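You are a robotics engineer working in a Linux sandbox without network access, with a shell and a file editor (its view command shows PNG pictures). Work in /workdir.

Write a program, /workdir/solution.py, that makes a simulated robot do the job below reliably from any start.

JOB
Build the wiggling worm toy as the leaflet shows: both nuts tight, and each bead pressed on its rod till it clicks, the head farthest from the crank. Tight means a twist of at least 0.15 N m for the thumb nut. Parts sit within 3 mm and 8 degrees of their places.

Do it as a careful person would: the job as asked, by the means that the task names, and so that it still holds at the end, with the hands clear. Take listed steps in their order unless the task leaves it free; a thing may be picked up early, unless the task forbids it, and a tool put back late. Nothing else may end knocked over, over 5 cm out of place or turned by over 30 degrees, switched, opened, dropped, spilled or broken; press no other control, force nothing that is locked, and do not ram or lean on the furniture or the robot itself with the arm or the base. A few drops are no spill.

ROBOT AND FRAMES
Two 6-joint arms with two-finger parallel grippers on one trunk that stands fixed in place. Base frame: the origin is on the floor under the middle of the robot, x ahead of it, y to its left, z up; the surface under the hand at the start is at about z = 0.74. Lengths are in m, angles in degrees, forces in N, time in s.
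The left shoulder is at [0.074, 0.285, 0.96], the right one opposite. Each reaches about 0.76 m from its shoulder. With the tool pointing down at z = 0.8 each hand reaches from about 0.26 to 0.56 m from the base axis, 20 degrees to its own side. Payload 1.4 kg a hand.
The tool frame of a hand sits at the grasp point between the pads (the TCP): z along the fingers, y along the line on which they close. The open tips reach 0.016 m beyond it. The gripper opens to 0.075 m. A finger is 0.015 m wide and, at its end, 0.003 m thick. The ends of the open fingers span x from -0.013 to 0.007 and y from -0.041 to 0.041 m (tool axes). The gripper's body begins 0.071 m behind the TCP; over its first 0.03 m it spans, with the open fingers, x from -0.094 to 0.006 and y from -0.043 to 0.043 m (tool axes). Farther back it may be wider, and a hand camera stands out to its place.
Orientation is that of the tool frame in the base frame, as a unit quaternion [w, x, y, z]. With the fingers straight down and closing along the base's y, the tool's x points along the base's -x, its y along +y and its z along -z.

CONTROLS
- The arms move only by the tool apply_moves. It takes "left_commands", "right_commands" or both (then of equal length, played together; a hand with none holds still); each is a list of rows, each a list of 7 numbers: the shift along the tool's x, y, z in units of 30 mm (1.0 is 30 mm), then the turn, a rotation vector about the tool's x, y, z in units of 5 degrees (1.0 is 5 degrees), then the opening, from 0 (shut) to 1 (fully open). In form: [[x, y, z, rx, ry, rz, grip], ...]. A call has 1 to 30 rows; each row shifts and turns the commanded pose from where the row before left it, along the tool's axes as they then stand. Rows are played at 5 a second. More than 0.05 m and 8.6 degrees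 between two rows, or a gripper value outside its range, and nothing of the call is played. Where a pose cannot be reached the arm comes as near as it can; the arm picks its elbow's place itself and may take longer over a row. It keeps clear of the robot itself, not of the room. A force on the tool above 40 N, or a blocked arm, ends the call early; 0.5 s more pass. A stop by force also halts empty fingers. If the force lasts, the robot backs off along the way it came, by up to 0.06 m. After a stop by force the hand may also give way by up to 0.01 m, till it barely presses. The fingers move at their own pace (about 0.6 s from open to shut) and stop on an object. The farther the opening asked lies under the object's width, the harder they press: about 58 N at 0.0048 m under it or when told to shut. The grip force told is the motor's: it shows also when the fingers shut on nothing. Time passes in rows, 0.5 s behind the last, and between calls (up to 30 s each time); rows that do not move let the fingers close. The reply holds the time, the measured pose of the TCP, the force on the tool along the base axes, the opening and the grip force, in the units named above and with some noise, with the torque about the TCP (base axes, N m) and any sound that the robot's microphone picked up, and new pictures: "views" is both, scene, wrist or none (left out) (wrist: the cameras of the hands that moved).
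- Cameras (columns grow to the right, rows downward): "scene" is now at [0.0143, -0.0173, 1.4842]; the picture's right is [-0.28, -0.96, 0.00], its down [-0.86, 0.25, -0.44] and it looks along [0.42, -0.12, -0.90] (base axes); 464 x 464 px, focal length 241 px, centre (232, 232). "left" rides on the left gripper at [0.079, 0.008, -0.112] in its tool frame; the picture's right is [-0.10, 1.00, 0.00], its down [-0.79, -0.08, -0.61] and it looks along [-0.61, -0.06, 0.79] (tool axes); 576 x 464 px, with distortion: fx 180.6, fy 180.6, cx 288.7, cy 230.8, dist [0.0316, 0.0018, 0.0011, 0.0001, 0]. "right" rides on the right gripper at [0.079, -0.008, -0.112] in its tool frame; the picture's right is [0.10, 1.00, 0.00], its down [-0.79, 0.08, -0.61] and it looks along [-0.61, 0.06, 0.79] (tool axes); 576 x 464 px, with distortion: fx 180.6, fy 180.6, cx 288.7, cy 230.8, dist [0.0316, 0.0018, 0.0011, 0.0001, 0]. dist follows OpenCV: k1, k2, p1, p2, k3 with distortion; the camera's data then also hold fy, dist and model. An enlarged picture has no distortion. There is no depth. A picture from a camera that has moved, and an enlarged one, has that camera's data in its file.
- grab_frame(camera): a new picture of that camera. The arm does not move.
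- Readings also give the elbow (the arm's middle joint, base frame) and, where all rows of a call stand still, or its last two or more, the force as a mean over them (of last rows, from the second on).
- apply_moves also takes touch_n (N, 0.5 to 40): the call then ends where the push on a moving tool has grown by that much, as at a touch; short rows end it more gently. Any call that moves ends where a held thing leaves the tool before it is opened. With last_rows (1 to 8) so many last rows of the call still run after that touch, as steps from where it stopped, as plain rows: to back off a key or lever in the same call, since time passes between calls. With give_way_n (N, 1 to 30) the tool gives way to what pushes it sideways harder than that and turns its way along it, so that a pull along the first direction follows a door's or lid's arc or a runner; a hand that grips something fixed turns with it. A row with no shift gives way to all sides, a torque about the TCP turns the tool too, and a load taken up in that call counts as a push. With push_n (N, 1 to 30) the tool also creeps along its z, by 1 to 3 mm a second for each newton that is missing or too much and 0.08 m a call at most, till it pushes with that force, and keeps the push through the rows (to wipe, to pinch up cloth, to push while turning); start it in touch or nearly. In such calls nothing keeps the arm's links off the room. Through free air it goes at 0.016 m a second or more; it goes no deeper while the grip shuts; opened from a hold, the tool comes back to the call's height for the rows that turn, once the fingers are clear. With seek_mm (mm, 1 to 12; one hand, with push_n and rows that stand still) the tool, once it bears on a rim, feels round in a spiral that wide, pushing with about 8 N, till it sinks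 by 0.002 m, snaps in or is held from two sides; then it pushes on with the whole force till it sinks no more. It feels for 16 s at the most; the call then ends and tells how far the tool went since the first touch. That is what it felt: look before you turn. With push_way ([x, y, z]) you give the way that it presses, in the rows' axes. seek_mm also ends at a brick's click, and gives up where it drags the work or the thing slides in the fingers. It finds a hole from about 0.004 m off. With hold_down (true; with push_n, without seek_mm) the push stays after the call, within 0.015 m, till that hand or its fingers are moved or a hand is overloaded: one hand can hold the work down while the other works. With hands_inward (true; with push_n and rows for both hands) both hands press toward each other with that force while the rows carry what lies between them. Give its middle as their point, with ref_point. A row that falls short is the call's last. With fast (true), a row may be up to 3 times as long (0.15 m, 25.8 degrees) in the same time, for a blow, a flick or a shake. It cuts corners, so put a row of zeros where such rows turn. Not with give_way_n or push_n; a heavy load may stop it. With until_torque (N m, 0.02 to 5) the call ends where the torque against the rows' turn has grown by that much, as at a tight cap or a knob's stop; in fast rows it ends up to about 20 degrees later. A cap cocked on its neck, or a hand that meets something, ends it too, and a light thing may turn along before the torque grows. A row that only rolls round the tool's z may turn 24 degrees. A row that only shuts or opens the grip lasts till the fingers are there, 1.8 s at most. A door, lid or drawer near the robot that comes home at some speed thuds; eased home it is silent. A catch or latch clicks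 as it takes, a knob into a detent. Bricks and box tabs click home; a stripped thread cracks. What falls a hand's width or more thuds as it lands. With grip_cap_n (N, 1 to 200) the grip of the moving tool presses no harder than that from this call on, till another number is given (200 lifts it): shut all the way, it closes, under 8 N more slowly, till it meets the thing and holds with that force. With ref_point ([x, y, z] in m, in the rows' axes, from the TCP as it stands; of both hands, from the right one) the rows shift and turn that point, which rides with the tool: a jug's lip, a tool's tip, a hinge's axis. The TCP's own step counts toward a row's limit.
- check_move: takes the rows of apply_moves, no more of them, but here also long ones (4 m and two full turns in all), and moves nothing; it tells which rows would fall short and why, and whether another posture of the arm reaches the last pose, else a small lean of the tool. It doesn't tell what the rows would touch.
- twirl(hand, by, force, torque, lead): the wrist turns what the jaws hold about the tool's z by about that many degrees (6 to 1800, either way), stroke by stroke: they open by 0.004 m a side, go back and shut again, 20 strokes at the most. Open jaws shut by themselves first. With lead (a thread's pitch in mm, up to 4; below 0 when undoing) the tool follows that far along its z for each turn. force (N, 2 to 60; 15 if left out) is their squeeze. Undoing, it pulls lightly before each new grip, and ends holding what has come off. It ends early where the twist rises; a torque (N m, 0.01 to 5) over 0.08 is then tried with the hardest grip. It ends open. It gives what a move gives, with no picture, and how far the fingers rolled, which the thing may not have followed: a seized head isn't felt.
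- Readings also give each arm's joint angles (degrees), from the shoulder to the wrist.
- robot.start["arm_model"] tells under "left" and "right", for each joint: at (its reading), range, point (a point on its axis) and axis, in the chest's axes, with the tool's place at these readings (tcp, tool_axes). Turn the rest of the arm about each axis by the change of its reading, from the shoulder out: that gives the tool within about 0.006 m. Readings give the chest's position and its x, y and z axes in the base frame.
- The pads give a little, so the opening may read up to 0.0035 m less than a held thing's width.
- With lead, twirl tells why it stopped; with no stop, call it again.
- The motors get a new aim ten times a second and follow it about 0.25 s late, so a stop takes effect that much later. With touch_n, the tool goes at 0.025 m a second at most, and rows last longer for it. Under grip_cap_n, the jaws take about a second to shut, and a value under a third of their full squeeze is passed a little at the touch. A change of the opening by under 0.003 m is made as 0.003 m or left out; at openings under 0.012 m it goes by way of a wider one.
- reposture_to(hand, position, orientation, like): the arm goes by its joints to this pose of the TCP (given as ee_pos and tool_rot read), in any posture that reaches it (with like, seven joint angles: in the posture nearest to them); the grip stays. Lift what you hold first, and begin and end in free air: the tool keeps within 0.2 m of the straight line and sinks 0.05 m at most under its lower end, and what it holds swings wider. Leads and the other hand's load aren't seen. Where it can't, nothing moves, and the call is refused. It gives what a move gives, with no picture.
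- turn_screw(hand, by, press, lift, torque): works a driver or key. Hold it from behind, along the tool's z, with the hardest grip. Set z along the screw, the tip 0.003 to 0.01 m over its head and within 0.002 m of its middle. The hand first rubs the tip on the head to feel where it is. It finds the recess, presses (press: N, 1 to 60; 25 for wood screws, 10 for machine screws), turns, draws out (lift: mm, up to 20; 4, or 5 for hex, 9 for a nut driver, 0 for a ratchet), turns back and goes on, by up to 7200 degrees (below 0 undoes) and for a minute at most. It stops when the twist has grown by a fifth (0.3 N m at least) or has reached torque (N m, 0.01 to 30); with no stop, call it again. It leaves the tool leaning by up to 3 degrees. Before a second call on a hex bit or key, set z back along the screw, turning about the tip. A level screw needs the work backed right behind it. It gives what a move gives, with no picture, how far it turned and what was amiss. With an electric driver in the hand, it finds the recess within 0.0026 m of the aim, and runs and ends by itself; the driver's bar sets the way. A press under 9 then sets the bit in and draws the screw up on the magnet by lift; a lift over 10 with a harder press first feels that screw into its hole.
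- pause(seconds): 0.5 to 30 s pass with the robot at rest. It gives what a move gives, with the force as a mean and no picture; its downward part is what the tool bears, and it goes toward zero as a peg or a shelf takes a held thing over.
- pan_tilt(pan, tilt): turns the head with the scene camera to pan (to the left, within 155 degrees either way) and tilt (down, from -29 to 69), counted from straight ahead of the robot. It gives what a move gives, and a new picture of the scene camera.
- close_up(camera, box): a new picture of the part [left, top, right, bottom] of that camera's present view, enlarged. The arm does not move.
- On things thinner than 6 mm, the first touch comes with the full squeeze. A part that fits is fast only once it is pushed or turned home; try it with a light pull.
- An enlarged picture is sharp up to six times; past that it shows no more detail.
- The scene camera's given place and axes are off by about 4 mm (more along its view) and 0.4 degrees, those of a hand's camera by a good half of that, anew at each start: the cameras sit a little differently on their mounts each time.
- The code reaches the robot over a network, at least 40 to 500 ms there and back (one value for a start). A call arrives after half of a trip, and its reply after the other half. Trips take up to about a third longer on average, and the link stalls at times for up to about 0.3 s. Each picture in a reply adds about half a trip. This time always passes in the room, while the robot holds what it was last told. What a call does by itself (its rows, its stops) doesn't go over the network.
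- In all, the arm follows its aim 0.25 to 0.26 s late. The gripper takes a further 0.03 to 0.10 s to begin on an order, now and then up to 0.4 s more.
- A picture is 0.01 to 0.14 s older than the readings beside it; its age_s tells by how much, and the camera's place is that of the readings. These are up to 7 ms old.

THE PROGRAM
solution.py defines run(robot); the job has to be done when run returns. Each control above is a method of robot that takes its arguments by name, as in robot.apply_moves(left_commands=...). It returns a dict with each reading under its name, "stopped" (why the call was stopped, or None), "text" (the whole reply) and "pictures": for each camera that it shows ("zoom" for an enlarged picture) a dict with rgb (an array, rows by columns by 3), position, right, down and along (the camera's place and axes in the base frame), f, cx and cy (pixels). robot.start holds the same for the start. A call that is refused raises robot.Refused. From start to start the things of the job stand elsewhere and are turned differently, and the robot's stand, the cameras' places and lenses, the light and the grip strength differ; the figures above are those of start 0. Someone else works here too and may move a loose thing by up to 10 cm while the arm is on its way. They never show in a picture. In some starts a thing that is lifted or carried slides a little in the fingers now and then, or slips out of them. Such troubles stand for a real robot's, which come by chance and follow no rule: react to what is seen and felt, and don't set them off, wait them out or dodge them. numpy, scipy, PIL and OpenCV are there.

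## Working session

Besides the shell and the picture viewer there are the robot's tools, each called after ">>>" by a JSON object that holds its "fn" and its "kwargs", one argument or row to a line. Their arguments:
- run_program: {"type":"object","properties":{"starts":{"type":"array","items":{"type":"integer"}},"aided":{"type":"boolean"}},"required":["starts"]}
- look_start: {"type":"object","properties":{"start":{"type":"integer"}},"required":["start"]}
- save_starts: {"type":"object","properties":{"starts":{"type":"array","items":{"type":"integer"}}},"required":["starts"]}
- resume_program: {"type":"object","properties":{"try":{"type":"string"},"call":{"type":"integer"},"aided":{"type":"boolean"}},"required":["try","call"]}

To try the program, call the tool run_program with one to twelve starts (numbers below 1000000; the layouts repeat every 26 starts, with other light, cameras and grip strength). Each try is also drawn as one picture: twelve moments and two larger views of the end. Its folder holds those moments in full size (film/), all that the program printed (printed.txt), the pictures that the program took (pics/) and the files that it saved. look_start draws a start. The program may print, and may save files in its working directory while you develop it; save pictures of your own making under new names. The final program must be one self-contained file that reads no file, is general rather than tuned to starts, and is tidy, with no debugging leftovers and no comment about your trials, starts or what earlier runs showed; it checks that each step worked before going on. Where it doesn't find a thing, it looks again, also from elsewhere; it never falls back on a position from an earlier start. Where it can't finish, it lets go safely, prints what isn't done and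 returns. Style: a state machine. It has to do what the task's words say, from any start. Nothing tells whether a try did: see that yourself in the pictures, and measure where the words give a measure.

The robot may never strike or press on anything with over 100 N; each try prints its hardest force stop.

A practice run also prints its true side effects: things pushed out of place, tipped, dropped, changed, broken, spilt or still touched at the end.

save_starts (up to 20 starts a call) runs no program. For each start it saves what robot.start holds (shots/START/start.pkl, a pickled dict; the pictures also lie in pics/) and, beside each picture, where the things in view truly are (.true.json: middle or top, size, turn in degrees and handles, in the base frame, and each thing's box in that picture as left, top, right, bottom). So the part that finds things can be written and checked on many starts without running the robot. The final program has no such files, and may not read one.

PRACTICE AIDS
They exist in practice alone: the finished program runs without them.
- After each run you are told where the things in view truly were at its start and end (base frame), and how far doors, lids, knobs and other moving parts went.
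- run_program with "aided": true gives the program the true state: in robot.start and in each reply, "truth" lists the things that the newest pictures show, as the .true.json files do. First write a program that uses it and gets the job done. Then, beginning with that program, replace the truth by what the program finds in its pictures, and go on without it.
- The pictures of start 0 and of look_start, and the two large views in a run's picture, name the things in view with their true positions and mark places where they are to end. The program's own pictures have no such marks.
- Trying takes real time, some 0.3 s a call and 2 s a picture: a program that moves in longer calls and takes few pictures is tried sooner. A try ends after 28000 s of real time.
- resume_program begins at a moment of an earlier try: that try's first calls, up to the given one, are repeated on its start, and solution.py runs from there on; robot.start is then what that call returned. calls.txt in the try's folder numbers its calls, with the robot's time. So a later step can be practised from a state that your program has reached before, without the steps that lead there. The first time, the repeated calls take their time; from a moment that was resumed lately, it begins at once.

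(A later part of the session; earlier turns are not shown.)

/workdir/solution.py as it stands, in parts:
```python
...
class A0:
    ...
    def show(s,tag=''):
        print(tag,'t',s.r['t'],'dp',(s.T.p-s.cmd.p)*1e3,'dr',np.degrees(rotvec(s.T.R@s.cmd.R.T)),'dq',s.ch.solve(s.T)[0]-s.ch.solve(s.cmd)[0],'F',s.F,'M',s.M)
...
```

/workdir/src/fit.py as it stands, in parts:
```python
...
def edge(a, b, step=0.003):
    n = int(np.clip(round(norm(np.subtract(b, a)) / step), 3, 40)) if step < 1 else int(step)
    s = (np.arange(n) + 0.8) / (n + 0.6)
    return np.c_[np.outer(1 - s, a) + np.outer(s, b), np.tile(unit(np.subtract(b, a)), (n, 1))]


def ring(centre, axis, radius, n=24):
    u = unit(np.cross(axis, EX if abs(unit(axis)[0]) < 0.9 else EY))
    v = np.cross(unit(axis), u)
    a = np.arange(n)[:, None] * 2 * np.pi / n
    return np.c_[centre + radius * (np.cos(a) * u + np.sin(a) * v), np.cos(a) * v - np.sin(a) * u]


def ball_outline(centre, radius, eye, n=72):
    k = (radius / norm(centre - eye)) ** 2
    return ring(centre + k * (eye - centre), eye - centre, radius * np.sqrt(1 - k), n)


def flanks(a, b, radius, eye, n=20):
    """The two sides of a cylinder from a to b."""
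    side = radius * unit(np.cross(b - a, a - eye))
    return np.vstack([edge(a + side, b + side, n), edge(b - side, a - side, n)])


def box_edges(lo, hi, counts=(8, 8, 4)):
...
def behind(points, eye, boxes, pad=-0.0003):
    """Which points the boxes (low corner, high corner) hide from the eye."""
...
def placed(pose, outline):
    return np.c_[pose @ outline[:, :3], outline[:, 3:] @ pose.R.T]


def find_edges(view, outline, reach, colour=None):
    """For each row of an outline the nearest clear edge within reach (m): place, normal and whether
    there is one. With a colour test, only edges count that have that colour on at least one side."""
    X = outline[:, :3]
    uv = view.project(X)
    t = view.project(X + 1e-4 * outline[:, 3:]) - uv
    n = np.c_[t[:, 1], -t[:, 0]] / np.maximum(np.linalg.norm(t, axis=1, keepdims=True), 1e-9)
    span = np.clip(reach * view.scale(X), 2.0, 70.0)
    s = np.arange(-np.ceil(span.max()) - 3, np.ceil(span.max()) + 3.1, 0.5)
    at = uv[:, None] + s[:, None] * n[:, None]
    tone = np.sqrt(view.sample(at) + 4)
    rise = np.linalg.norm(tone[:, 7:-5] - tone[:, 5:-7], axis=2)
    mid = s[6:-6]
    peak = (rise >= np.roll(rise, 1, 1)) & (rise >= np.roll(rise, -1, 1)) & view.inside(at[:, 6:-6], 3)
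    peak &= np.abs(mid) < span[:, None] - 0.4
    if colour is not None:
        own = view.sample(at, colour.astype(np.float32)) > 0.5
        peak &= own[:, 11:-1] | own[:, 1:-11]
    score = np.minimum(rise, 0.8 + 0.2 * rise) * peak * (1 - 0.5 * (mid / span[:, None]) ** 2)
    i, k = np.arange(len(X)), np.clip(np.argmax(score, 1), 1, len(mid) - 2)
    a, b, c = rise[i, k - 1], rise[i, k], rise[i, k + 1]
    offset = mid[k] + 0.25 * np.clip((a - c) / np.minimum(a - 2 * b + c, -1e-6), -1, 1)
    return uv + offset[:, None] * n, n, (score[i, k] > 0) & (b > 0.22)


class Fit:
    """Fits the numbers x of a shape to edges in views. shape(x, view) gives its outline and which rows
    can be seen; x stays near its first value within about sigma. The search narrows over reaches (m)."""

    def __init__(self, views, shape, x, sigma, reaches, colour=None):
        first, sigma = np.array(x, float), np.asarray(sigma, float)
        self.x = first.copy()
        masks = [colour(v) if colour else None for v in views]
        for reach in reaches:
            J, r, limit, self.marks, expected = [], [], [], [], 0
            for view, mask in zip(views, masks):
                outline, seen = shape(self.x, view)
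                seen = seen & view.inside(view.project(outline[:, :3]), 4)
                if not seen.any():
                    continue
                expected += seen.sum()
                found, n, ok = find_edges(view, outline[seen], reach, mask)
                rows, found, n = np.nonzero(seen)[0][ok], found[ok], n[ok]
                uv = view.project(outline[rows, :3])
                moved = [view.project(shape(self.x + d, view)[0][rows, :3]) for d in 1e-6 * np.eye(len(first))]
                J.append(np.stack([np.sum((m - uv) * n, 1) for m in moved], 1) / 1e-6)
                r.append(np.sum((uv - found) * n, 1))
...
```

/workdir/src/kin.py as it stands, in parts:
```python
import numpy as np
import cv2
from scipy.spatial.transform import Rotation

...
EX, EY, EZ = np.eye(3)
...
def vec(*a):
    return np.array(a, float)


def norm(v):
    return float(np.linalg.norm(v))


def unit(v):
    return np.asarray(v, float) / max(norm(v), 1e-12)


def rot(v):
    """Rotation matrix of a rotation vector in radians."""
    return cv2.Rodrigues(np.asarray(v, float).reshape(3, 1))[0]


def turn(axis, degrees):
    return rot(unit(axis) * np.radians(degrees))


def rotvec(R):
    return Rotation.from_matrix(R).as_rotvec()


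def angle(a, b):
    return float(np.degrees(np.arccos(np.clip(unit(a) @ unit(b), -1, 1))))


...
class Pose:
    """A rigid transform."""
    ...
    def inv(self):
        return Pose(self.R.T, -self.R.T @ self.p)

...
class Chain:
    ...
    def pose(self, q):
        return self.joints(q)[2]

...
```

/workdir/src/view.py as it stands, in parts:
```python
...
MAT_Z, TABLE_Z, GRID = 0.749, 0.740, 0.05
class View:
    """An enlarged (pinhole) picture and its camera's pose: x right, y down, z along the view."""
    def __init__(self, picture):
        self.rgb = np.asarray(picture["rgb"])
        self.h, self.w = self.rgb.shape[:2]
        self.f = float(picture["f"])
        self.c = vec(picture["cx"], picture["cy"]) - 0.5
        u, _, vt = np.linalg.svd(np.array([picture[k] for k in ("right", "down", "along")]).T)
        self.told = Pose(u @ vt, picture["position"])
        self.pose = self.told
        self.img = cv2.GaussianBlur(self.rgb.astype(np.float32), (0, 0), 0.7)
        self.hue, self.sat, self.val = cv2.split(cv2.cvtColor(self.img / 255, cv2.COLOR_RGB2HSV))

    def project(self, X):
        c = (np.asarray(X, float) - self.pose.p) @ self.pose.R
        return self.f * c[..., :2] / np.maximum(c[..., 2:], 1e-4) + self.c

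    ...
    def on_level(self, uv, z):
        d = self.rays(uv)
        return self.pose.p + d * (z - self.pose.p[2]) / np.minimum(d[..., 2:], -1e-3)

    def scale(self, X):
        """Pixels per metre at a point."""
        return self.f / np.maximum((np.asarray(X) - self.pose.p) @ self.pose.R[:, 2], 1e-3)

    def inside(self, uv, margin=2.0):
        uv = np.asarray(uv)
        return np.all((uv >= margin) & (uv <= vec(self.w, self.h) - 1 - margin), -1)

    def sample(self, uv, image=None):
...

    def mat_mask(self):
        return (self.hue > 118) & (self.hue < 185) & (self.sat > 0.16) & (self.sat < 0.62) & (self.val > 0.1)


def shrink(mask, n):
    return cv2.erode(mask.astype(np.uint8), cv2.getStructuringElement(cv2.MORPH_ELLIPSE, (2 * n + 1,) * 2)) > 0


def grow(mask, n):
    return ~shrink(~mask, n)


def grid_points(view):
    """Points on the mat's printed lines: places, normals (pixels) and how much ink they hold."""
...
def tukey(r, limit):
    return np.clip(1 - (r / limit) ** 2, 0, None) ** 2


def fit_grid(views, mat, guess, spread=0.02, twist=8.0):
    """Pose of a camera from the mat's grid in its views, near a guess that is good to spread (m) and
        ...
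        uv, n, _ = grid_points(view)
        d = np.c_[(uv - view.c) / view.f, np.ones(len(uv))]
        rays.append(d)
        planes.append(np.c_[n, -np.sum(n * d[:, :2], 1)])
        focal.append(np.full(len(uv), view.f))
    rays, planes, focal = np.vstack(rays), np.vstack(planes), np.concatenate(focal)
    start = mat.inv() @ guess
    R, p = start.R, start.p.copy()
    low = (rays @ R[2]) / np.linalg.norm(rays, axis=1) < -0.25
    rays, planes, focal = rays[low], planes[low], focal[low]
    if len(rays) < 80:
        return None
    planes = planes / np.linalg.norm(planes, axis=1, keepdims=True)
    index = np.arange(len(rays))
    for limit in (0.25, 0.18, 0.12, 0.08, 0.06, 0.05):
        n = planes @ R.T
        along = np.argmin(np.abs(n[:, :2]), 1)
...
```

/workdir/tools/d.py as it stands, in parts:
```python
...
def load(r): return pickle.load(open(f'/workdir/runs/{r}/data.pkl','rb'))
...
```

View /workdir/v/a.png

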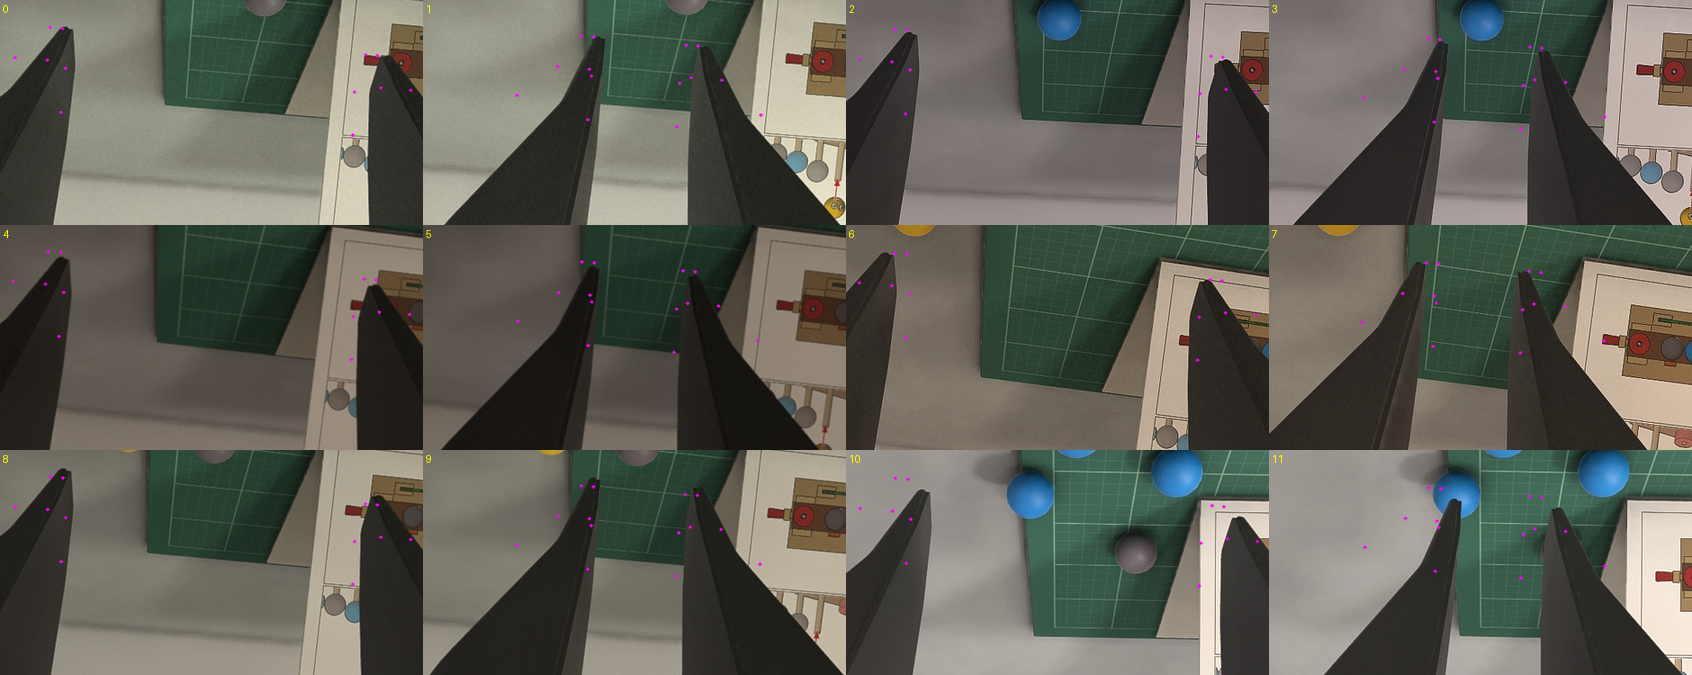

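```bash
cd /workdir; cat > tools/t8.py <<'EOF'
from d import *
from scipy.optimize import least_squares
exec(''.join(open(f'../src/{n}.py').read() for n in ('kin','view','fit')))
def lens(Vs,mat):
    G=[]
    for v in Vs:
        uv,n,_=grid_points(v); X=v.on_level(uv,mat[2])-mat; X2=v.on_level(uv+n[:,::-1]*[1,-1],mat[2])-mat; k=np.argmin(np.abs(X2-X)[:,:2],1); i=np.arange(len(k))
        g=np.round(X[i,k]/GRID)*GRID; s=1/np.abs((v.on_level(uv+n,mat[2])-mat-X)[i,k]); G.append(np.c_[(uv-v.c)/v.f,k,g,s])
    G=np.vstack(G); k=G[:,2].astype(int); i=np.arange(len(k)); P=Vs[0].pose
    def res(x):
        x=np.r_[x,np.zeros(10-len(x))]; xy=G[:,:2]*(1+x[9]*(G[:,:2]**2).sum(1))[:,None]
        d=np.c_[(xy-x[7:9])/(1+x[6]),np.ones(len(G))]@(rot(x[3:6])@P.R).T; p=P.p+x[:3]-mat
        return ((p-d*p[2]/d[:,2:])[i,k]-G[:,3])*G[:,4]
    o=[]
    for n in (6,7,9):
        f=least_squares(res,np.zeros(n),loss='cauchy',f_scale=0.3); o+=[1.48*np.median(np.abs(f.fun)),*(f.x[6:]*100)]
    return np.array(o)
for s in [0,4,6,8,11,18]:
    D=load(f'007_start{s}'); mat=D[2]['toy']+[.0146,-.0124,0]
    def V(p): v=View(p); v.pose=Pose(*p['pose']); return v
    print(s,'scene',lens([V(p) for p in D if p['tag']=='tile'],mat),*[(p['cam'][0]+str(lens([V(p)],mat))) for p in D if p['tag']=='wide'])
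EOF
cd tools; python3 t8.py
```

```text
0 scene [ 0.06  0.06 -0.04  0.06  0.13  0.02 -0.08] r[ 0.08  0.07 -0.23  0.07  1.84 -0.03  1.83] r[ 0.05  0.05 -0.05  0.05  0.19 -0.01  0.49] l[ 0.07  0.06 -0.41  0.06 -1.07 -0.03 -0.43]
4 scene [ 0.12  0.12 -0.06  0.12 -0.25  0.01  0.12] r[ 0.07  0.06 -0.34  0.06  1.45 -0.09  1.52] r[ 0.05  0.05 -0.05  0.05 -0.27  0.05 -0.45] l[ 0.1   0.1  -0.31  0.1  -0.46 -0.02 -0.12]
6 scene [ 0.08  0.08 -0.06  0.08 -0.11 -0.01  0.04] r[ 0.08  0.07 -0.25  0.07  0.71 -0.08  0.75] r[ 0.05  0.04 -0.09  0.04  0.12 -0.03  0.36] l[ 0.1   0.09 -0.58  0.09  2.35  0.03  2.06]
8 scene [ 0.11  0.11 -0.04  0.11  0.11 -0.01 -0.08] r[ 0.08  0.08 -0.33  0.08 -1.65  0.1  -0.85] r[ 0.04  0.04  0.01  0.04 -0.07  0.   -0.12] l[ 0.1   0.1  -0.25  0.1  -2.47 -0.15 -1.86]
11 scene [ 0.07  0.07  0.02  0.07 -0.42 -0.01  0.24] r[ 0.07  0.06 -0.34  0.06 -1.02 -0.   -0.5 ] r[ 0.05  0.05 -0.08  0.05  0.18  0.02  0.45] l[ 0.09  0.08 -0.29  0.08  0.39  0.02  0.6 ]
18 scene [ 0.12  0.12  0.02  0.12  0.06 -0.02 -0.03] r[ 0.07  0.07 -0.29  0.07  0.89  0.04  0.87] r[ 0.05  0.05 -0.09  0.05 -0.23  0.   -0.24] l[ 0.1   0.09 -0.35  0.08  1.64  0.02  1.55]
```

```bash
cd /workdir; cat > tools/t9.py <<'EOF'
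from d import *
exec(''.join(open(f'../src/{n}.py').read() for n in ('kin','view','fit')))
for run,I in (('007_start8',None),('007_start7',None),('005_start15',(34,36))):
    D=[p for p in load(run) if p['tag']=='finger'][2:4] if I is None else [load(run)[i] for i in I]
    V=[View(p) for p in D]
    for v,p in zip(V,D): v.pose=Pose(*D[0]['T']).inv()@V[0].told
    c=V[0].pose.p; rows=[]
    for a in np.arange(26,44,0.05):
        d=vec(-np.sin(np.radians(a)),0,np.cos(np.radians(a))); Y=[]
        for v,p in zip(V,D):
            s=np.arange(-.46,.55,.0002); uv=v.project(c+d+s[:,None]*EY); val=v.sample(uv,v.val); th=0.27 if I is None else 0.36
            m=val<th; e=np.nonzero(np.diff(m.astype(int)))[0]; y=[]
            for sg in (-1,1):
                t=(sg*(p['w']/2+.0015)-c[1])/(0.146-0.0022*max(a-31,0)); i=np.argmin(np.abs(s-t)+~m*9)
                if abs(s[i]-t)>0.06: y+=[np.nan]*2; continue
                lo=e[e<i].max() if (e<i).any() else -1; hi=e[e>=i].min() if (e>=i).any() else -1
                def ref(j):
                    if j<20 or j>len(s)-20: return np.nan
                    g=np.abs(np.diff(val[j-15:j+16]))**2; return s[j-15]+.0002*((g*np.arange(30)).sum()/g.sum()+.5)
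                y+=[ref(lo),ref(hi)]
            Y.append(y)
        Y=np.array(Y); o=[a]
        for i,j in ((1,2),(0,3)):
            r=(D[0]['w']-D[1]['w'])/((Y[0,j]-Y[0,i])-(Y[1,j]-Y[1,i])); X=c+r*d
            o+=[X[0]*1e3,X[2]*1e3,(r*(Y[1,j]-Y[1,i])-D[1]['w'])/2*1e3,(c[1]+r*(Y[1,j]+Y[1,i])/2)*1e3]
        if np.isfinite(o[1]) and abs(o[1])<60 and -50<o[2]<30: rows.append(o)
    rows=np.array(rows); print(run,c); print(rows[[i for i in (1,4,10,20,40,60,80,110,140,180,220) if i<len(rows)]])
EOF
cd tools; python3 t9.py
```

```text
007_start8 [ 0.08 -0.01 -0.11]
[[ 31.1    4.55  14.25   1.06   5.31   4.55  14.26   2.86   5.6 ]
 [ 31.25   3.47  15.3    0.31   5.6    4.46  13.68   3.12   5.54]
 [ 31.55   2.62  15.21   0.39   5.73   4.39  12.33   3.41   5.54]
 [ 32.05   1.2   15.07   0.71   6.06   4.49   9.81   3.79   5.49]
 [ 33.05  -1.58  14.61   1.06   6.57   1.15  10.42   6.49   7.19]
 [ 34.05   2.2    4.37  -1.59   3.82  14.09 -13.22  -0.14   0.41]
 [ 35.05   2.99  -0.95  -2.5    2.71  15.59 -18.91  -0.34  -0.33]
 [ 36.55  -7.69   7.59   0.85   5.85   0.72  -3.76   9.29   7.35]
 [ 38.05 -10.38   4.8    0.27   4.86   4.41 -14.1    8.6    5.62]
 [ 40.05 -17.19   4.99   0.89   5.05    nan    nan    nan    nan]
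 [ 42.05 -22.66   3.21   1.25   4.97    nan    nan    nan    nan]]
007_start7 [ 0.08 -0.01 -0.11]
[[ 29.25  12.22   9.97  -1.53  -0.75   0.41  31.05   6.91   5.25]
 [ 29.4   10.85  11.66  -1.9   -0.22   1.1   28.97   6.76   4.86]
 [ 29.7   13.21   6.05  -3.55   0.57   2.95  24.03   6.19   4.16]
 [ 30.2   12.2    5.46  -3.71   0.41   4.4   18.86   5.72   3.2 ]
 [ 31.2   13.22  -0.74  -5.54  -1.64   4.08  14.35   6.88   0.77]
 [ 32.2   11.02  -1.44  -5.73  -1.81   5.9    6.68   6.56   1.29]
 [ 33.2    6.53   1.31  -4.71  -2.86   7.46  -0.11   6.33   1.74]
 [ 34.7    7.67  -6.47  -6.24  -2.69   7.18  -5.77   7.53   1.85]
 [ 36.8    5.26 -10.99  -6.56  -4.56   7.63 -14.15   9.97   1.8 ]
 [ 38.8  -14.55   6.74   0.18   1.71    nan    nan    nan    nan]
 [ 40.8  -18.18   2.92   0.33   1.75    nan    nan    nan    nan]]
005_start15 [ 0.08 -0.01 -0.11]
[[ 30.     6.97  15.12   0.87   2.33   7.06  14.96   2.3    1.91]
 [ 30.15   6.24  15.61   0.03   2.11   6.43  15.28   2.79   2.18]
 [ 30.45   4.7   16.72   0.08   2.14   7.01  12.8    3.3    1.65]
 [ 30.95   0.57  21.1    0.58   2.57  15.46  -3.73   1.48   0.85]
 [ 31.95  -1.87  19.93   0.48   2.35   9.66   1.45   3.55   1.67]
 [ 32.95  -8.86  25.78   1.14   2.74   6.51   2.07   5.11   2.11]
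 [ 34.3  -13.64  25.98   1.2    2.96   6.33  -3.28   6.18   2.15]
 [ 35.8  -19.33  26.47   1.74   3.24   6.5   -9.34   7.11   2.03]
 [ 37.3  -16.03  14.83   0.7    2.63   6.15 -14.29   9.14   2.04]
 [ 39.3  -15.1    4.99   0.02   2.12   5.9  -20.66  11.98   2.08]
 [ 41.3  -18.59   1.06   0.11   2.12    nan    nan    nan    nan]]
```

```bash
cd /workdir; cat > tools/t10.py <<'EOF'
from d import *
exec(''.join(open(f'../src/{n}.py').read() for n in ('kin','view','fit')))
S=[0,1,4,6,7,8,9,11,13,17,18,20]
H=[]
for s in S:
    D=load(f'007_start{s}')
    for side in ('right','left'):
        P=[p for p in D if p['tag']=='finger' and p['cam']==side]; V=[View(p) for p in P]
        M=[Pose(*p['T']).inv()@v.told for p,v in zip(P,V)]
        m=Pose(Rotation.from_matrix([m.R for m in M]).mean().as_matrix(),np.mean([m.p for m in M],0))
        for v,p in zip(V,P): v.pose=m; v.width=p['w']; v.d=np.zeros(3)
        H.append(V)
def outline(g,w):
    g=g*1e3
    outer=np.array([(6.5,g[0],15),(6.5,g[1],g[2]),(6.5,g[3],-32)])/1e3
    inner=np.array([(6.5,0,16),(-5,g[4],16),(-13,g[5],g[6]),(-30,g[7],g[8])])/1e3
    O=np.vstack([edge(a,b,n) for L,N in ((outer,(12,12)),(inner,(5,6,12))) for a,b,n in zip(L,L[1:],N)]+[edge(vec(.0065,.0005,.016),vec(.0065,.0021,.016),4)])
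    O[:,1]+=w/2
    return np.vstack([O,O*[1,-1,1,1,-1,1]])
def dark(v):
    ref=v.sample(v.project(np.array([(0.0065,s*(v.width/2+.006),z) for s in (-1,1) for z in (-.02,-.025,-.03)])),v.val)
    return (v.val<np.median(ref)*1.35+0.03)&(v.sat<0.33)
g=vec(2.7,7,-9,17,0,.2,8,.6,-8)/1e3
for it in range(3):
    sh=[]
    for V in H:
        def shape(x,v): O=outline(g,v.width); O[:,:3]+=x; return O,np.ones(len(O),bool)
        f=max((Fit(V,shape,x0,[.01]*3,[.004,.003,.002,.001,.0005,.0003],dark) for x0 in ([V[0].d] if it else [vec(0,y,0) for y in (-.004,0,.004)])),key=lambda f:f.share)
        for v in V: v.d=f.x
        sh.append(f.share)
    def shape(x,v): O=outline(x,v.width); O[:,:3]+=v.d; return O,np.ones(len(O),bool)
    f=Fit(sum(H,[]),shape,g,[.003]*9,[.001,.0005,.0003],dark); g=f.x; d=np.array([V[0].d for V in H])*1e3
    print(g*1e3,f.share,d.mean(0),d.std(0))
print(np.array(sh)); print(d.T)
EOF
cd tools; time python3 t10.py
```

```text
[  2.72   7.35 -10.88  16.23   0.03  -0.15   6.73   0.84 -11.31] 0.7321637426900585 [ 0.19  1.12 -0.42] [1.5  1.82 2.01]
[  2.73   7.37 -10.95  16.23   0.06  -0.18   6.64   0.87 -11.45] 0.7575270388775212 [ 0.15  1.13 -0.29] [1.51 1.83 2.03]
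[  2.73   7.39 -11.    16.23   0.07  -0.18   6.59   0.87 -11.5 ] 0.7578901227352426 [ 0.14  1.13 -0.24] [1.51 1.83 2.02]
[0.65 0.87 0.7  0.91 0.7  0.87 0.85 0.87 0.65 0.8  0.79 0.81 0.74 0.77 0.72 0.72 0.68 0.74 0.65 0.77 0.72 0.84 0.66 0.79]
[[ 1.64  1.59 -0.49 -0.14 -1.47  3.21  0.54  1.22  1.49  1.29 -1.65  0.35  1.3   1.64 -3.15 -2.62 -1.    0.78 -0.28  0.46 -0.97 -1.68 -0.07  1.31]
 [ 2.89  3.26  2.2   1.16  1.57 -0.17 -3.1   1.56  1.84  2.51  5.44 -0.41 -0.35 -0.49  0.59  4.45  0.09  2.13 -0.35 -1.25  1.77  1.3   0.51 -0.01]
 [-2.29 -1.81  0.01 -0.28  0.58 -3.8  -1.52 -2.95  2.02 -1.2  -1.56  2.28  0.48  2.9   1.01 -0.35  0.51 -3.32 -2.73 -1.84  2.93  0.66  3.02  1.43]]
real	0m6.058s
user	0m6.016s
sys	0m0.315s
```

```bash
cd /workdir
cat > src/kit.py <<'EOF'


# ---------------------------------------------------------------- the kit
# The toy's axes: origin on the mat under the camshaft's middle, x from the card's slots to the back,
# y away from the crank, z up.
def mm(*a):
    return np.array(a, float) / 1000


def mirrored(lo, hi):
    return [(lo, hi), (vec(lo[0], -hi[1], lo[2]), vec(hi[0], -lo[1], hi[2]))]


BASE = (mm(-45, -162, 0), mm(40, 162, 14))
POSTS = mirrored(mm(-24, 134, 14), mm(24, 158, 73.8))
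SLOTS = mirrored(mm(-39, 110, 14), mm(-25, 133, 35.7))
CAMS = [mm(6 * np.sin(i * np.pi / 3), 105 - 30 * i, 44 + 6 * np.cos(i * np.pi / 3)) for i in range(8)]
CAM_R = 0.016
CRANK = (mm(-9, -192, 32), mm(9, -158, 72))
RACK = (mm(-107, 203, 0), mm(77, 283, 22))
RACK_HOLES = [mm(x, y, 0) for x in (-90, -40, 10, 60) for y in (219, 267)]
HOLDER = (mm(91, -70, 0), mm(109, 70, 14))
MAT = (mm(-195.4, -332.4, -30), mm(290, 307.6, 0))
TABLE = (mm(-225, -620, -60), mm(450, 600, -9))
LEAFLET = (Pose(turn(EY, 30), mm(129, -12.4, 0)), mm(0, -211, -30), mm(50, 211, 310))
STUD_Y, STUD_TOP = (0.146, -0.146), 0.107
ROD_Y = [c[1] for c in CAMS]
BAR_HALF = mm(16, 160, 9)
BAR_TOP = 0.092
CARD_START, CARD_HOME = mm(100, 0, 3), mm(-32, 0, 14)
CARD_HEIGHT, TOOTH = 0.043, 0.0252
NUT_R, NUT_HALF = 0.013, 0.0065
ROD_R, ROD_HALF = 0.004, 0.0425
BEAD_R, BEAD_FLAT = 0.014, 0.0125
FRAME_BOXES = [BASE] + POSTS + SLOTS
SOLID_BOXES = FRAME_BOXES + [CRANK, RACK, HOLDER] + [(c - mm(14, 7, 14), c + mm(14, 7, 14)) for c in CAMS]


def hue_test(low, high, sat, val=0.1):
    return lambda v: ((v.hue - low) % 360 < high - low) & (v.sat > sat) & (v.val > val)


COLOURS = {
    "cam": hue_test(12, 32, 0.68, 0.35),
    "nut": hue_test(-20, 11, 0.38),
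    "bar": hue_test(5, 36, 0.3, 0.08),
    "rod": hue_test(18, 52, 0.2, 0.2),
    "card": hue_test(90, 138, 0.38),
    "blue": hue_test(190, 235, 0.42),
    "head": hue_test(36, 64, 0.6, 0.2),
    "grey": lambda v: (v.sat < 0.34) & (v.val > 0.12) & ~v.mat_mask(),
}


class Prism:
    """Outline of an anticlockwise polygon drawn out along z, with round holes (x, y, radius)."""

    def __init__(self, corners, half, step, holes=(), frame=Pose()):
        self.frame, self.half = frame, half
        self.corners = np.c_[np.array(corners), np.zeros(len(corners))]
        self.normals = np.cross(np.roll(self.corners, -1, 0) - self.corners, EZ)
        rows, tags = [], []
        for i, (a, b) in enumerate(zip(self.corners, np.roll(self.corners, -1, 0))):
            for face in (-1, 0, 1):
                up = half * EZ
                rows.append(edge(a + face * up, b + face * up, step) if face else edge(a - up, a + up, step))
                tags += [(i, face)] * len(rows[-1])
        for x, y, r in holes:
            for face in (-1, 1):
                rows.append(ring(vec(x, y, face * half), EZ, r, 16))
                tags += [(-1, face)] * 16
        self.rows = placed(frame, np.vstack(rows))
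        self.side, self.face = np.array(tags).T

    def __call__(self, eye):
        eye = self.frame.inv() @ eye
        shown = np.sum((eye - self.corners) * self.normals, 1) > 0
        rim = (self.face * eye[2] > self.half) | (shown[self.side] & (self.side >= 0))
        return self.rows, np.where(self.face == 0, shown[self.side] != shown[self.side - 1], rim)


def rod_outline(eye):
    ends = [ring(s * (ROD_HALF - 0.0004) * EZ, EZ, ROD_R - 0.0004, 16) for s in (-1, 1)]
    rows = np.vstack([flanks(-0.041 * EZ, 0.041 * EZ, ROD_R, eye, 30)] + ends)
    outer = (rows[:, :2] @ eye[:2]) * (eye[2] - rows[:, 2]) * rows[:, 2] < 0
    return rows, outer | (np.arange(len(rows)) < 60)


def bead_outline(eye):
    rows = ball_outline(np.zeros(3), BEAD_R, eye)
    return rows, np.ones(len(rows), bool)


def frame_outline(eye):
    rows = [box_edges(*box, (10, 24 if box is BASE else 6, 5)) for box in FRAME_BOXES]
    rows += [flanks(vec(0, y, 0.076), vec(0, y, STUD_TOP), 0.003, eye, 8) for y in STUD_Y]
    return np.vstack(rows), np.ones(sum(map(len, rows)), bool)


OUTLINES = {
    "card": Prism([(-0.126, 0), (0.126, 0)] + [(0.126 - k * TOOTH / 2, 0.030 if k % 2 else CARD_HEIGHT)
                                              for k in range(21)], 0.0015, 0.005, frame=Pose(np.c_[EY, EZ, EX])),
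    "bar": Prism([BAR_HALF[:2] * s for s in ((1, 1), (-1, 1), (-1, -1), (1, -1))], BAR_HALF[2], 0.004,
                 [(0, y, 0.0045) for y in ROD_Y] + [(0, y, 0.0036) for y in STUD_Y]),
    "nut": Prism(ring(np.zeros(3), EZ, NUT_R, 12)[:, :2], NUT_HALF, 0.003, [(0, 0, 0.0032)]),
    "rod": rod_outline, "grey": bead_outline, "blue": bead_outline, "head": bead_outline, "frame": frame_outline,
}

# Each part as a rounded box: middle, half sizes, radius.
BULK = {
    "card": (mm(0, 0, 21.5), mm(0, 124.5, 20), 0.0015), "bar": (mm(0, 0, 0), BAR_HALF - 0.003, 0.003),
    "nut": (mm(0, 0, 0), mm(6, 6, 0), 0.0065), "rod": (mm(0, 0, 0), mm(0, 0, 38.5), ROD_R),
    **{kind: (mm(0, 0, 0), mm(0, 0, 0), BEAD_R) for kind in ("grey", "blue", "head")},
}


class Part:
    """A part, where it was last seen, and the place on the toy that it has been fitted to."""

    def __init__(self, kind, pose, place=None):
        self.kind, self.pose, self.place = kind, pose, place

    def balls(self):
        """Balls (x, y, z, radius) that stand for the part, in its own axes."""
        middle, half, radius = BULK[self.kind]
        steps = [np.linspace(-h, h, 2 + int(h / 0.006)) if h else [0.0] for h in half]
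        points = np.stack(np.meshgrid(*steps), -1).reshape(-1, 3) + middle
        return np.c_[points, np.full(len(points), radius)]


class Room:
    """What a hand must keep clear of, as rounded boxes."""

    def __init__(self, toy, parts):
        boxes = [(Pose(), mm(-150, -420, 860), mm(158, 420, 895))]
        if toy is not None:
            fixed = SOLID_BOXES + [MAT, TABLE] + mirrored(mm(-3, 143, 74), mm(3, 149, 107))
            boxes += [(toy, *box) for box in fixed] + [(toy @ LEAFLET[0], *LEAFLET[1:])]
        solids = [(pose.R, pose @ ((lo + hi) / 2), (hi - lo) / 2, 0.0) for pose, lo, hi in boxes]
        solids += [(part.pose.R, part.pose @ BULK[part.kind][0], *BULK[part.kind][1:]) for part in parts]
        self.R, self.middle, self.half, self.radius = (np.array(a) for a in zip(*solids))

    def clearance(self, balls):
        d = np.abs((balls[None, :, :3] - self.middle[:, None]) @ self.R) - self.half[:, None]
        d = np.linalg.norm(np.maximum(d, 0), axis=2) + np.minimum(d.max(2), 0)
        return float((d - self.radius[:, None] - balls[:, 3]).min())


def moved_balls(pose, balls):
    return np.c_[pose @ balls[:, :3], balls[:, 3]]
EOF
cat > src/find.py <<'EOF'


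# ---------------------------------------------------------------- finding the parts
ROUGH = mm(6, 4, 3, 2, 1.2, 0.7, 0.5)
FINE = mm(2, 1.2, 0.7, 0.4)


def in_sight(view, toy, points):
    """Which points neither the kit's fixed pieces nor the robot hide in a view."""
    local, eye = toy.inv() @ points, toy.inv() @ view.pose.p
    sheet = LEAFLET[0].inv()
    hidden = behind(local, eye, SOLID_BOXES + [MAT]) | behind(sheet @ local, sheet @ eye, [LEAFLET[1:]])
    return ~hidden & (view.sample(view.project(points), view.blocked) < 0.5)


def fit_part(views, toy, kind, pose, reaches, shift=0.004, tilt=4.0):
    """Pose of a part near a guess, which is good to shift (m) and tilt (degrees); both may be given by axis."""
    sigma = np.r_[np.broadcast_to(shift, 3), np.radians(np.broadcast_to(tilt, 3))]
    if OUTLINES[kind] is bead_outline:
        sigma = sigma[:3]

    def at(x):
        return Pose(rot(x[3:]) @ pose.R if len(x) > 3 else pose.R, pose.p + x[:3])

    def shape(x, view):
        now = at(x)
        rows, seen = OUTLINES[kind](now.inv() @ view.pose.p)
        return placed(now, rows), seen

    def sight(x, view, points):
        return in_sight(view, at(x) if kind == "frame" else toy, points)

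    fit = Fit(views, shape, np.zeros(len(sigma)), sigma, reaches, COLOURS.get(kind), sight)
    fit.pose = at(fit.x)
    return fit


def blobs(mask, least):
    """Middles (pixels) of a mask's patches of at least so many pixels."""
    _, _, stats, middles = cv2.connectedComponentsWithStats(mask.astype(np.uint8))
    return middles[1:][stats[1:, cv2.CC_STAT_AREA] >= least]


def mat_region(view):
    """Mask of all that lies within the mat's outline."""
    mask = grow(shrink(view.mat_mask(), 1), 5).astype(np.uint8)
    contours = cv2.findContours(mask, cv2.RETR_EXTERNAL, cv2.CHAIN_APPROX_SIMPLE)[0]
    region = np.zeros_like(mask)
    if contours:
        cv2.fillConvexPoly(region, cv2.convexHull(max(contours, key=cv2.contourArea)), 1)
    return region > 0


def rough_toy(view):
    """The toy's pose from its row of orange cams and its red crank, or None."""
    region = mat_region(view)
    cams = view.on_level(blobs(shrink(COLOURS["cam"](view) & region, 1), 20), MAT_Z + 0.046)
    if len(cams) < 8:
        return None
    near = [np.sort(np.linalg.norm(cams - c, axis=1))[1] < 0.04 for c in cams]
    cams = cams[near, :2]
    if len(cams) < 7:
        return None
    middle = vec(*cams.mean(0), MAT_Z)
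    along = np.r_[np.linalg.svd(cams - cams.mean(0))[2][0], 0]
    red = view.on_level(blobs(COLOURS["nut"](view) & region, 15), MAT_Z + 0.062)
    if not len(red):
        return None
    along *= min((1, -1), key=lambda s: np.linalg.norm((red - middle + 0.18 * s * along)[:, :2], axis=1).min())
    return Pose(np.c_[np.cross(along, EZ), along, EZ], middle)


def find_mat(views, near):
    """A crossing of the mat's grid close to a point, with the grid's direction."""
    points, ways = [], []
    for view in views:
        uv, n, _ = grid_points(view)
        points.append(view.on_level(uv, MAT_Z))
        ways.append(view.on_level(uv + n[:, ::-1] * (1, -1), MAT_Z) - points[-1])
    points, ways = np.vstack(points) - near, np.vstack(ways)
    yaw = np.degrees(np.angle(np.exp(4j * np.arctan2(ways[:, 1], ways[:, 0])).sum())) / 4

    def waves(a):
        return np.exp(2j * np.pi * (points @ turn(EZ, a))[:, :2] / GRID).sum(0)

    yaw = max(yaw + np.arange(-3, 3, 0.05), key=lambda a: np.abs(waves(a)).sum())
    return Pose(turn(EZ, yaw), near) @ Pose(None, np.r_[np.angle(waves(yaw)) * GRID / (2 * np.pi), 0])


def floor_under(toy, point, inset=0.0):
    """Height of the mat or the table under a point."""
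    p = (toy.inv() @ point)[..., :2]
    return np.where(np.all((p > MAT[0][:2] + inset) & (p < MAT[1][:2] - inset), -1), MAT_Z, TABLE_Z)


def round_spots(view, toy, kind, near=None, radius=0.0):
    """Places where something round of the kind's size and colour seems to lie, best first."""
    size, height = (NUT_R, NUT_HALF) if kind == "nut" else (BEAD_R, BEAD_FLAT)
    x, y = np.meshgrid(np.arange(-0.23, 0.32, 0.003), np.arange(-0.56, 0.45, 0.003))
    X = toy @ np.c_[x.ravel(), y.ravel(), np.zeros(x.size)]
    if near is not None:
        X = X[np.linalg.norm((X - near)[:, :2], axis=1) < radius]
    X[:, 2] = floor_under(toy, X) + height
    mask = COLOURS[kind](view).astype(np.float32)
    X = X[view.inside(view.project(X), 5) & (view.scale(X) * size > 7)]
    X = X[view.sample(view.project(X), cv2.blur(mask, (15, 15))) > 0.4]
    X = X[in_sight(view, toy, X + 0.004 * EZ)]
    u = np.cross(X - view.pose.p, view.pose.R[:, 1])
    v = np.cross(X - view.pose.p, u)
    u, v = (size * a / np.linalg.norm(a, axis=1, keepdims=True) for a in (u, v))
    a = np.arange(16)[:, None] * np.pi / 8
    uv = view.project(X)
    spokes = (view.project(X + u) - uv)[:, None] * np.cos(a) + (view.project(X + v) - uv)[:, None] * np.sin(a)
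    core, inner, outer = (uv[:, None] + k * spokes for k in (0.45, 0.78, 1.22))
    fill = (view.sample(core, mask).mean(1) + view.sample(inner, mask).mean(1)) / 2
    step = np.linalg.norm(np.sqrt(view.sample(inner) + 4) - np.sqrt(view.sample(outer) + 4), axis=2)
    rim = np.minimum(step / 1.6, 1).mean(1)
    spots = []
    for i in np.argsort(-(fill + rim - 0.5 * view.sample(outer, mask).mean(1))):
        if fill[i] > 0.68 and rim[i] > 0.7 and all(norm(X[i] - s) > 0.018 for s in spots):
            spots.append(X[i])
    return spots[:10]


def resting_tilts(toy, point, reach, tilt):
    """Ways for a flat part to lie at a point: level, or leaning over an edge of the mat."""
    p = toy.inv() @ point
    ways = [np.eye(3)]
    for out, gap in ((-EX, p[0] - MAT[0][0]), (-EY, p[1] - MAT[0][1]), (EY, MAT[1][1] - p[1])):
        if abs(gap) < reach:
            ways.append(turn(np.cross(EZ, toy.R @ out), tilt))
    return ways


def find_round(views, toy, kind, near=None, radius=0.0):
    """Fits of the loose nuts, or beads of a kind, that the views show."""
    found = []
    for view in views:
        for spot in round_spots(view, toy, kind, near, radius):
            if any(norm(spot - f.pose.p) < 0.02 for f in found):
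                continue
            guesses = [Pose(None, spot)]
            if kind == "nut":
                edgewise = view.on_level(view.project(spot), MAT_Z + 0.0035)
                guesses += [Pose(R, edgewise) for R in resting_tilts(toy, spot, 0.02, 32)[1:]]
            fit = max((fit_part(views, toy, kind, g, ROUGH[1:], (0.005, 0.005, 0.002), (5, 5, 15)) for g in guesses),
                      key=lambda f: f.share)
            if fit.share > 0.6 and fit.count > 35 and all(norm(fit.pose.p - f.pose.p) > 0.02 for f in found):
                found.append(fit)
    return found


def find_bar(views, toy):
    """Fit of the loose guide bar, found by its row of holes, or None."""
    holes = []
    for view in views:
        size = 2 * int(0.008 * view.scale(toy.p)) + 1
        around = cv2.morphologyEx(view.val, cv2.MORPH_CLOSE, np.ones((size, size), np.uint8))
        brown = (COLOURS["bar"](view) & (view.val > 0.6 * around)).astype(np.float32)
        for X in view.on_level(blobs(view.val < 0.55 * around, size ** 2 / 14), MAT_Z + 2 * BAR_HALF[2]):
            rim = view.project(ring(X, EZ, 0.009, 16)[:, :3])
            if view.inside(rim).all() and view.sample(rim, brown).mean() > 0.9:
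                if all(norm(X - h) > 0.008 for h in holes):
                    holes.append(X)
    pattern, best = np.array(ROD_Y + list(STUD_Y)), (6.5, None)
    for a, b in itertools.combinations(holes, 2):
        for y in pattern if norm(b - a) > 0.11 else ():
            gaps = np.linalg.norm((a + np.outer(pattern - y, unit(b - a)))[:, None] - np.array(holes), axis=2)
            best = max(best, (tukey(gaps.min(1), 0.008).sum(), (a - y * unit(b - a), unit(b - a))), key=lambda c: c[0])
    if best[1] is None:
        return None
    top, along = best[1]
    along *= np.sign(along @ toy.R[:, 1])
    level = np.c_[np.cross(along, EZ), along, EZ]
    guesses = []
    for R in resting_tilts(toy, top, 0.025, 22):
        for drop in (0, 0.004, 0.009):
            p = views[0].on_level(views[0].project(top), top[2] - drop)
            guesses.append(Pose(R @ level, p - BAR_HALF[2] * R[:, 2]))
    fit = max((fit_part(views, toy, "bar", g, ROUGH[2:]) for g in guesses), key=lambda f: f.share)
    return fit if fit.share > 0.5 else None
EOF
python3 - <<'EOF'
import re
s=open('/workdir/src/fit.py').read()
s=s.replace("""shape(x, view) gives its outline and which rows
    can be seen; x stays near its first value within about sigma. The search narrows over reaches (m).\"\"\"""","""shape(x, view) gives its outline and which rows
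    face the camera, sight(x, view, points) which of them nothing hides. x stays within about sigma of
    its first value. The search narrows over reaches (m).\"\"\"""")
s=s.replace("reaches, colour=None):\n        first","reaches, colour=None, sight=None):\n        first")
s=s.replace("""                if not seen.any():""","""                if sight:
                    seen &= sight(self.x, view, outline[:, :3])
                if not seen.any():""")
s=s.replace("masks = [colour(v) if colour else None for v in views]","masks = [colour(v).astype(np.float32) if colour else None for v in views]").replace("view.sample(at, colour.astype(np.float32))","view.sample(at, colour)").replace("With a colour test,","With a colour's mask,")
open('/workdir/src/fit.py','w').write(s)
s=open('/workdir/src/view.py').read()
s=s.replace("cv2.COLOR_RGB2HSV))\n","cv2.COLOR_RGB2HSV))\n        self.blocked = np.zeros((self.h, self.w), np.float32)\n")
s=s.replace("/ np.linalg.norm(rays, axis=1) < -0.25","/ np.linalg.norm(rays, axis=1) < -0.35")
s=s.replace("""    def mat_mask(self):""","""    def block(self, points):
        \"\"\"Marks what a convex piece of the robot with these corners hides.\"\"\"
        hull = cv2.convexHull(np.clip(self.project(points), -2e4, 2e4).round().astype(np.int32))
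        cv2.fillConvexPoly(self.blocked, hull, 1.0)
        cv2.polylines(self.blocked, [hull], True, 1.0, 7)

    def mat_mask(self):""")
open('/workdir/src/view.py','w').write(s)
s=open('/workdir/src/kin.py').read()
s=s.replace("import numpy as np\nimport cv2\n","import itertools\n\nimport cv2\nimport numpy as np\n")
open('/workdir/src/kin.py','w').write(s)
EOF
cat > tools/t11.py <<'EOF'
from d import *
import time
exec(''.join(open(f'../src/{n}.py').read() for n in ('kin','view','fit','kit','find')))
ims=[];T=[]
for s in [0,1,4,6,7,8,9,11,13,17,18,20]:
    D=load(f'007_start{s}'); t=time.time()
    over=View(D[3]); V=[View(p) for p in D if p['tag']=='tile']
    toy=rough_toy(over); mat=find_mat(V,toy.p); P,_=fit_grid(V,mat,over.told,.01,.5)
    for v in V+[over]: v.pose=P; v.block(np.array([(x,y,.893) for x in (0,.156) for y in (-.42,.42)]))
    toy=rough_toy(over); r0=mat.inv()@toy
    f=fit_part(V,toy,'frame',toy,mm(10,8,6,4,3,2,1,.7),(.01,.01,1e-6),(1e-4,1e-4,3)); toy=f.pose; r=mat.inv()@toy
    print(s,'toy',r0.p[:2]*1e3,np.degrees(rotvec(r0.R)[2:]),r.p[:2]*1e3,np.degrees(rotvec(r.R)[2:]),round(f.share,2),end=' ')
    c=fit_part(V,toy,'card',toy@Pose(None,CARD_START),ROUGH[2:],.002,2); print('card',(toy.inv()@c.pose.p)*1e3,round(c.share,2),end=' ')
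    b=find_bar(V,toy); print('bar',b and (b.pose.p*1e3,round(angle(b.pose.R[:,2],EZ)),round(b.share,2).item()))
    print('    ',end='')
    for k in ('nut','grey','blue','head'):
        F=find_round(V,toy,k); print(k,len(F),np.array([f.share for f in F]),[round(angle(f.pose.R[:,2],EZ)) for f in F] if k=='nut' else '',end=' ')
    print(round(time.time()-t,1))
EOF
cd tools; time python3 t11.py
```

```text
0 toy [-15.14  11.87] [-0.31] [-14.72  12.49] [0.04] 0.83 card [99.07 -0.06  2.26] 0.8 bar (array([211.7 , -70.66, 758.05]), 1, 0.69)
    nut 1 [0.93] [3] grey 3 [0.87 0.91 0.78]  blue 3 [0.99 0.89 0.99]  head 1 [0.76]  2.3
1 toy [-16.04  11.65] [-0.03] [-14.86  12.57] [0.02] 0.8 card [99.32 -0.38  4.37] 0.64 bar (array([361.41, -60.32, 758.53]), 2, 0.71)
    nut 2 [0.9  0.84] [30, 3] grey 4 [0.95 0.88 0.88 0.92]  blue 3 [0.94 0.87 0.97]  head 1 [0.8]  2.7
4 toy [-65.77  12.06] [-0.6] [-64.79  12.45] [0.01] 0.81 card [100.86  -0.55   1.93] 0.61 bar (array([266.81, 110.8 , 753.57]), 22, 0.72)
    nut 2 [0.92 0.95] [2, 3] grey 4 [0.93 0.86 0.85 0.91]  blue 3 [0.72 0.96 0.99]  head 0 []  2.5
6 toy [-15.8   11.76] [0.01] [-14.83  12.6 ] [0.] 0.83 card [98.98 -0.11  4.46] 0.7 bar (array([353.94, -23.01, 758.19]), 1, 0.95)
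    nut 2 [0.98 0.95] [1, 2] grey 4 [0.97 0.98 0.98 0.95]  blue 3 [0.99 0.96 0.98]  head 1 [0.93]  2.7
7 toy [-15.54  12.08] [-0.26] [-14.77  12.52] [0.01] 0.82 card [99.14 -0.81  1.88] 0.74 bar (array([318.65, -11.18, 758.34]), 1, 0.78)
    nut 2 [0.97 0.99] [37, 38] grey 4 [0.97 0.94 0.92 0.86]  blue 3 [0.86 0.97 0.95]  head 1 [0.88]  2.8
8 toy [-15.66  12.03] [-0.44] [-14.76  12.48] [0.] 0.85 card [99.32 -0.21  1.43] 0.81 bar (array([262.56,  87.17, 759.73]), 1, 0.71)
    nut 2 [0.96 0.94] [2, 36] grey 3 [0.97 0.93 0.9 ]  blue 3 [0.95 0.99 0.9 ]  head 1 [0.82]  2.7
9 toy [-16.61  11.95] [0.03] [-14.83  12.55] [0.02] 0.81 card [99.99 -0.5   3.26] 0.69 bar (array([417.47, -56.48, 758.06]), 1, 0.82)
    nut 2 [0.94 0.95] [29, 2] grey 2 [0.85 0.92]  blue 2 [0.98 0.96]  head 1 [0.98]  2.9
11 toy [-15.36  11.98] [-0.11] [-14.75  12.49] [0.02] 0.85 card [99.23 -0.05  1.72] 0.87 bar (array([232.81,  20.56, 757.64]), 1, 0.77)
    nut 2 [0.98 0.89] [2, 32] grey 3 [0.97 0.92 0.9 ]  blue 3 [0.89 1.   1.  ]  head 1 [0.78]  2.5
13 toy [-15.89  12.77] [-0.32] [-14.75  12.46] [-0.02] 0.83 card [100.76  -0.29  -0.16] 0.62 bar (array([364.35,  88.96, 761.31]), 2, 0.72)
    nut 2 [0.97 0.89] [2, 3] grey 4 [0.99 0.92 0.9  0.91]  blue 3 [0.96 0.98 0.86]  head 1 [0.72]  2.2
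17 toy [-15.78  12.13] [-0.06] [-14.79  12.51] [0.01] 0.83 card [99.77 -0.53  3.5 ] 0.68 bar (array([361.95, -61.49, 758.64]), 1, 0.79)
    nut 2 [0.94 0.95] [2, 2] grey 4 [0.75 0.96 0.97 0.83]  blue 3 [0.99 0.93 0.94]  head 1 [0.82]  2.5
18 toy [-16.41  11.95] [-0.16] [-14.79  12.5 ] [-0.01] 0.83 card [99.69 -0.36  2.33] 0.67 bar (array([414.86, -13.94, 758.29]), 2, 0.77)
    nut 2 [0.91 0.97] [37, 2] grey 4 [0.95 0.84 0.87 0.92]  blue 3 [0.95 0.98 0.97]  head 1 [0.73]  2.5
20 toy [-15.29  12.06] [-0.47] [-14.77  12.48] [0.] 0.85 card [100.47  -0.18   2.48] 0.73 bar (array([261.87,  35.49, 757.94]), 2, 0.68)
    nut 2 [0.86 0.72] [3, 1] grey 4 [0.79 0.86 0.95 0.85]  blue 3 [0.83 0.83 0.97]  head 1 [0.83]  2.2
real	0m31.102s
user	0m42.510s
sys	0m0.565s
```

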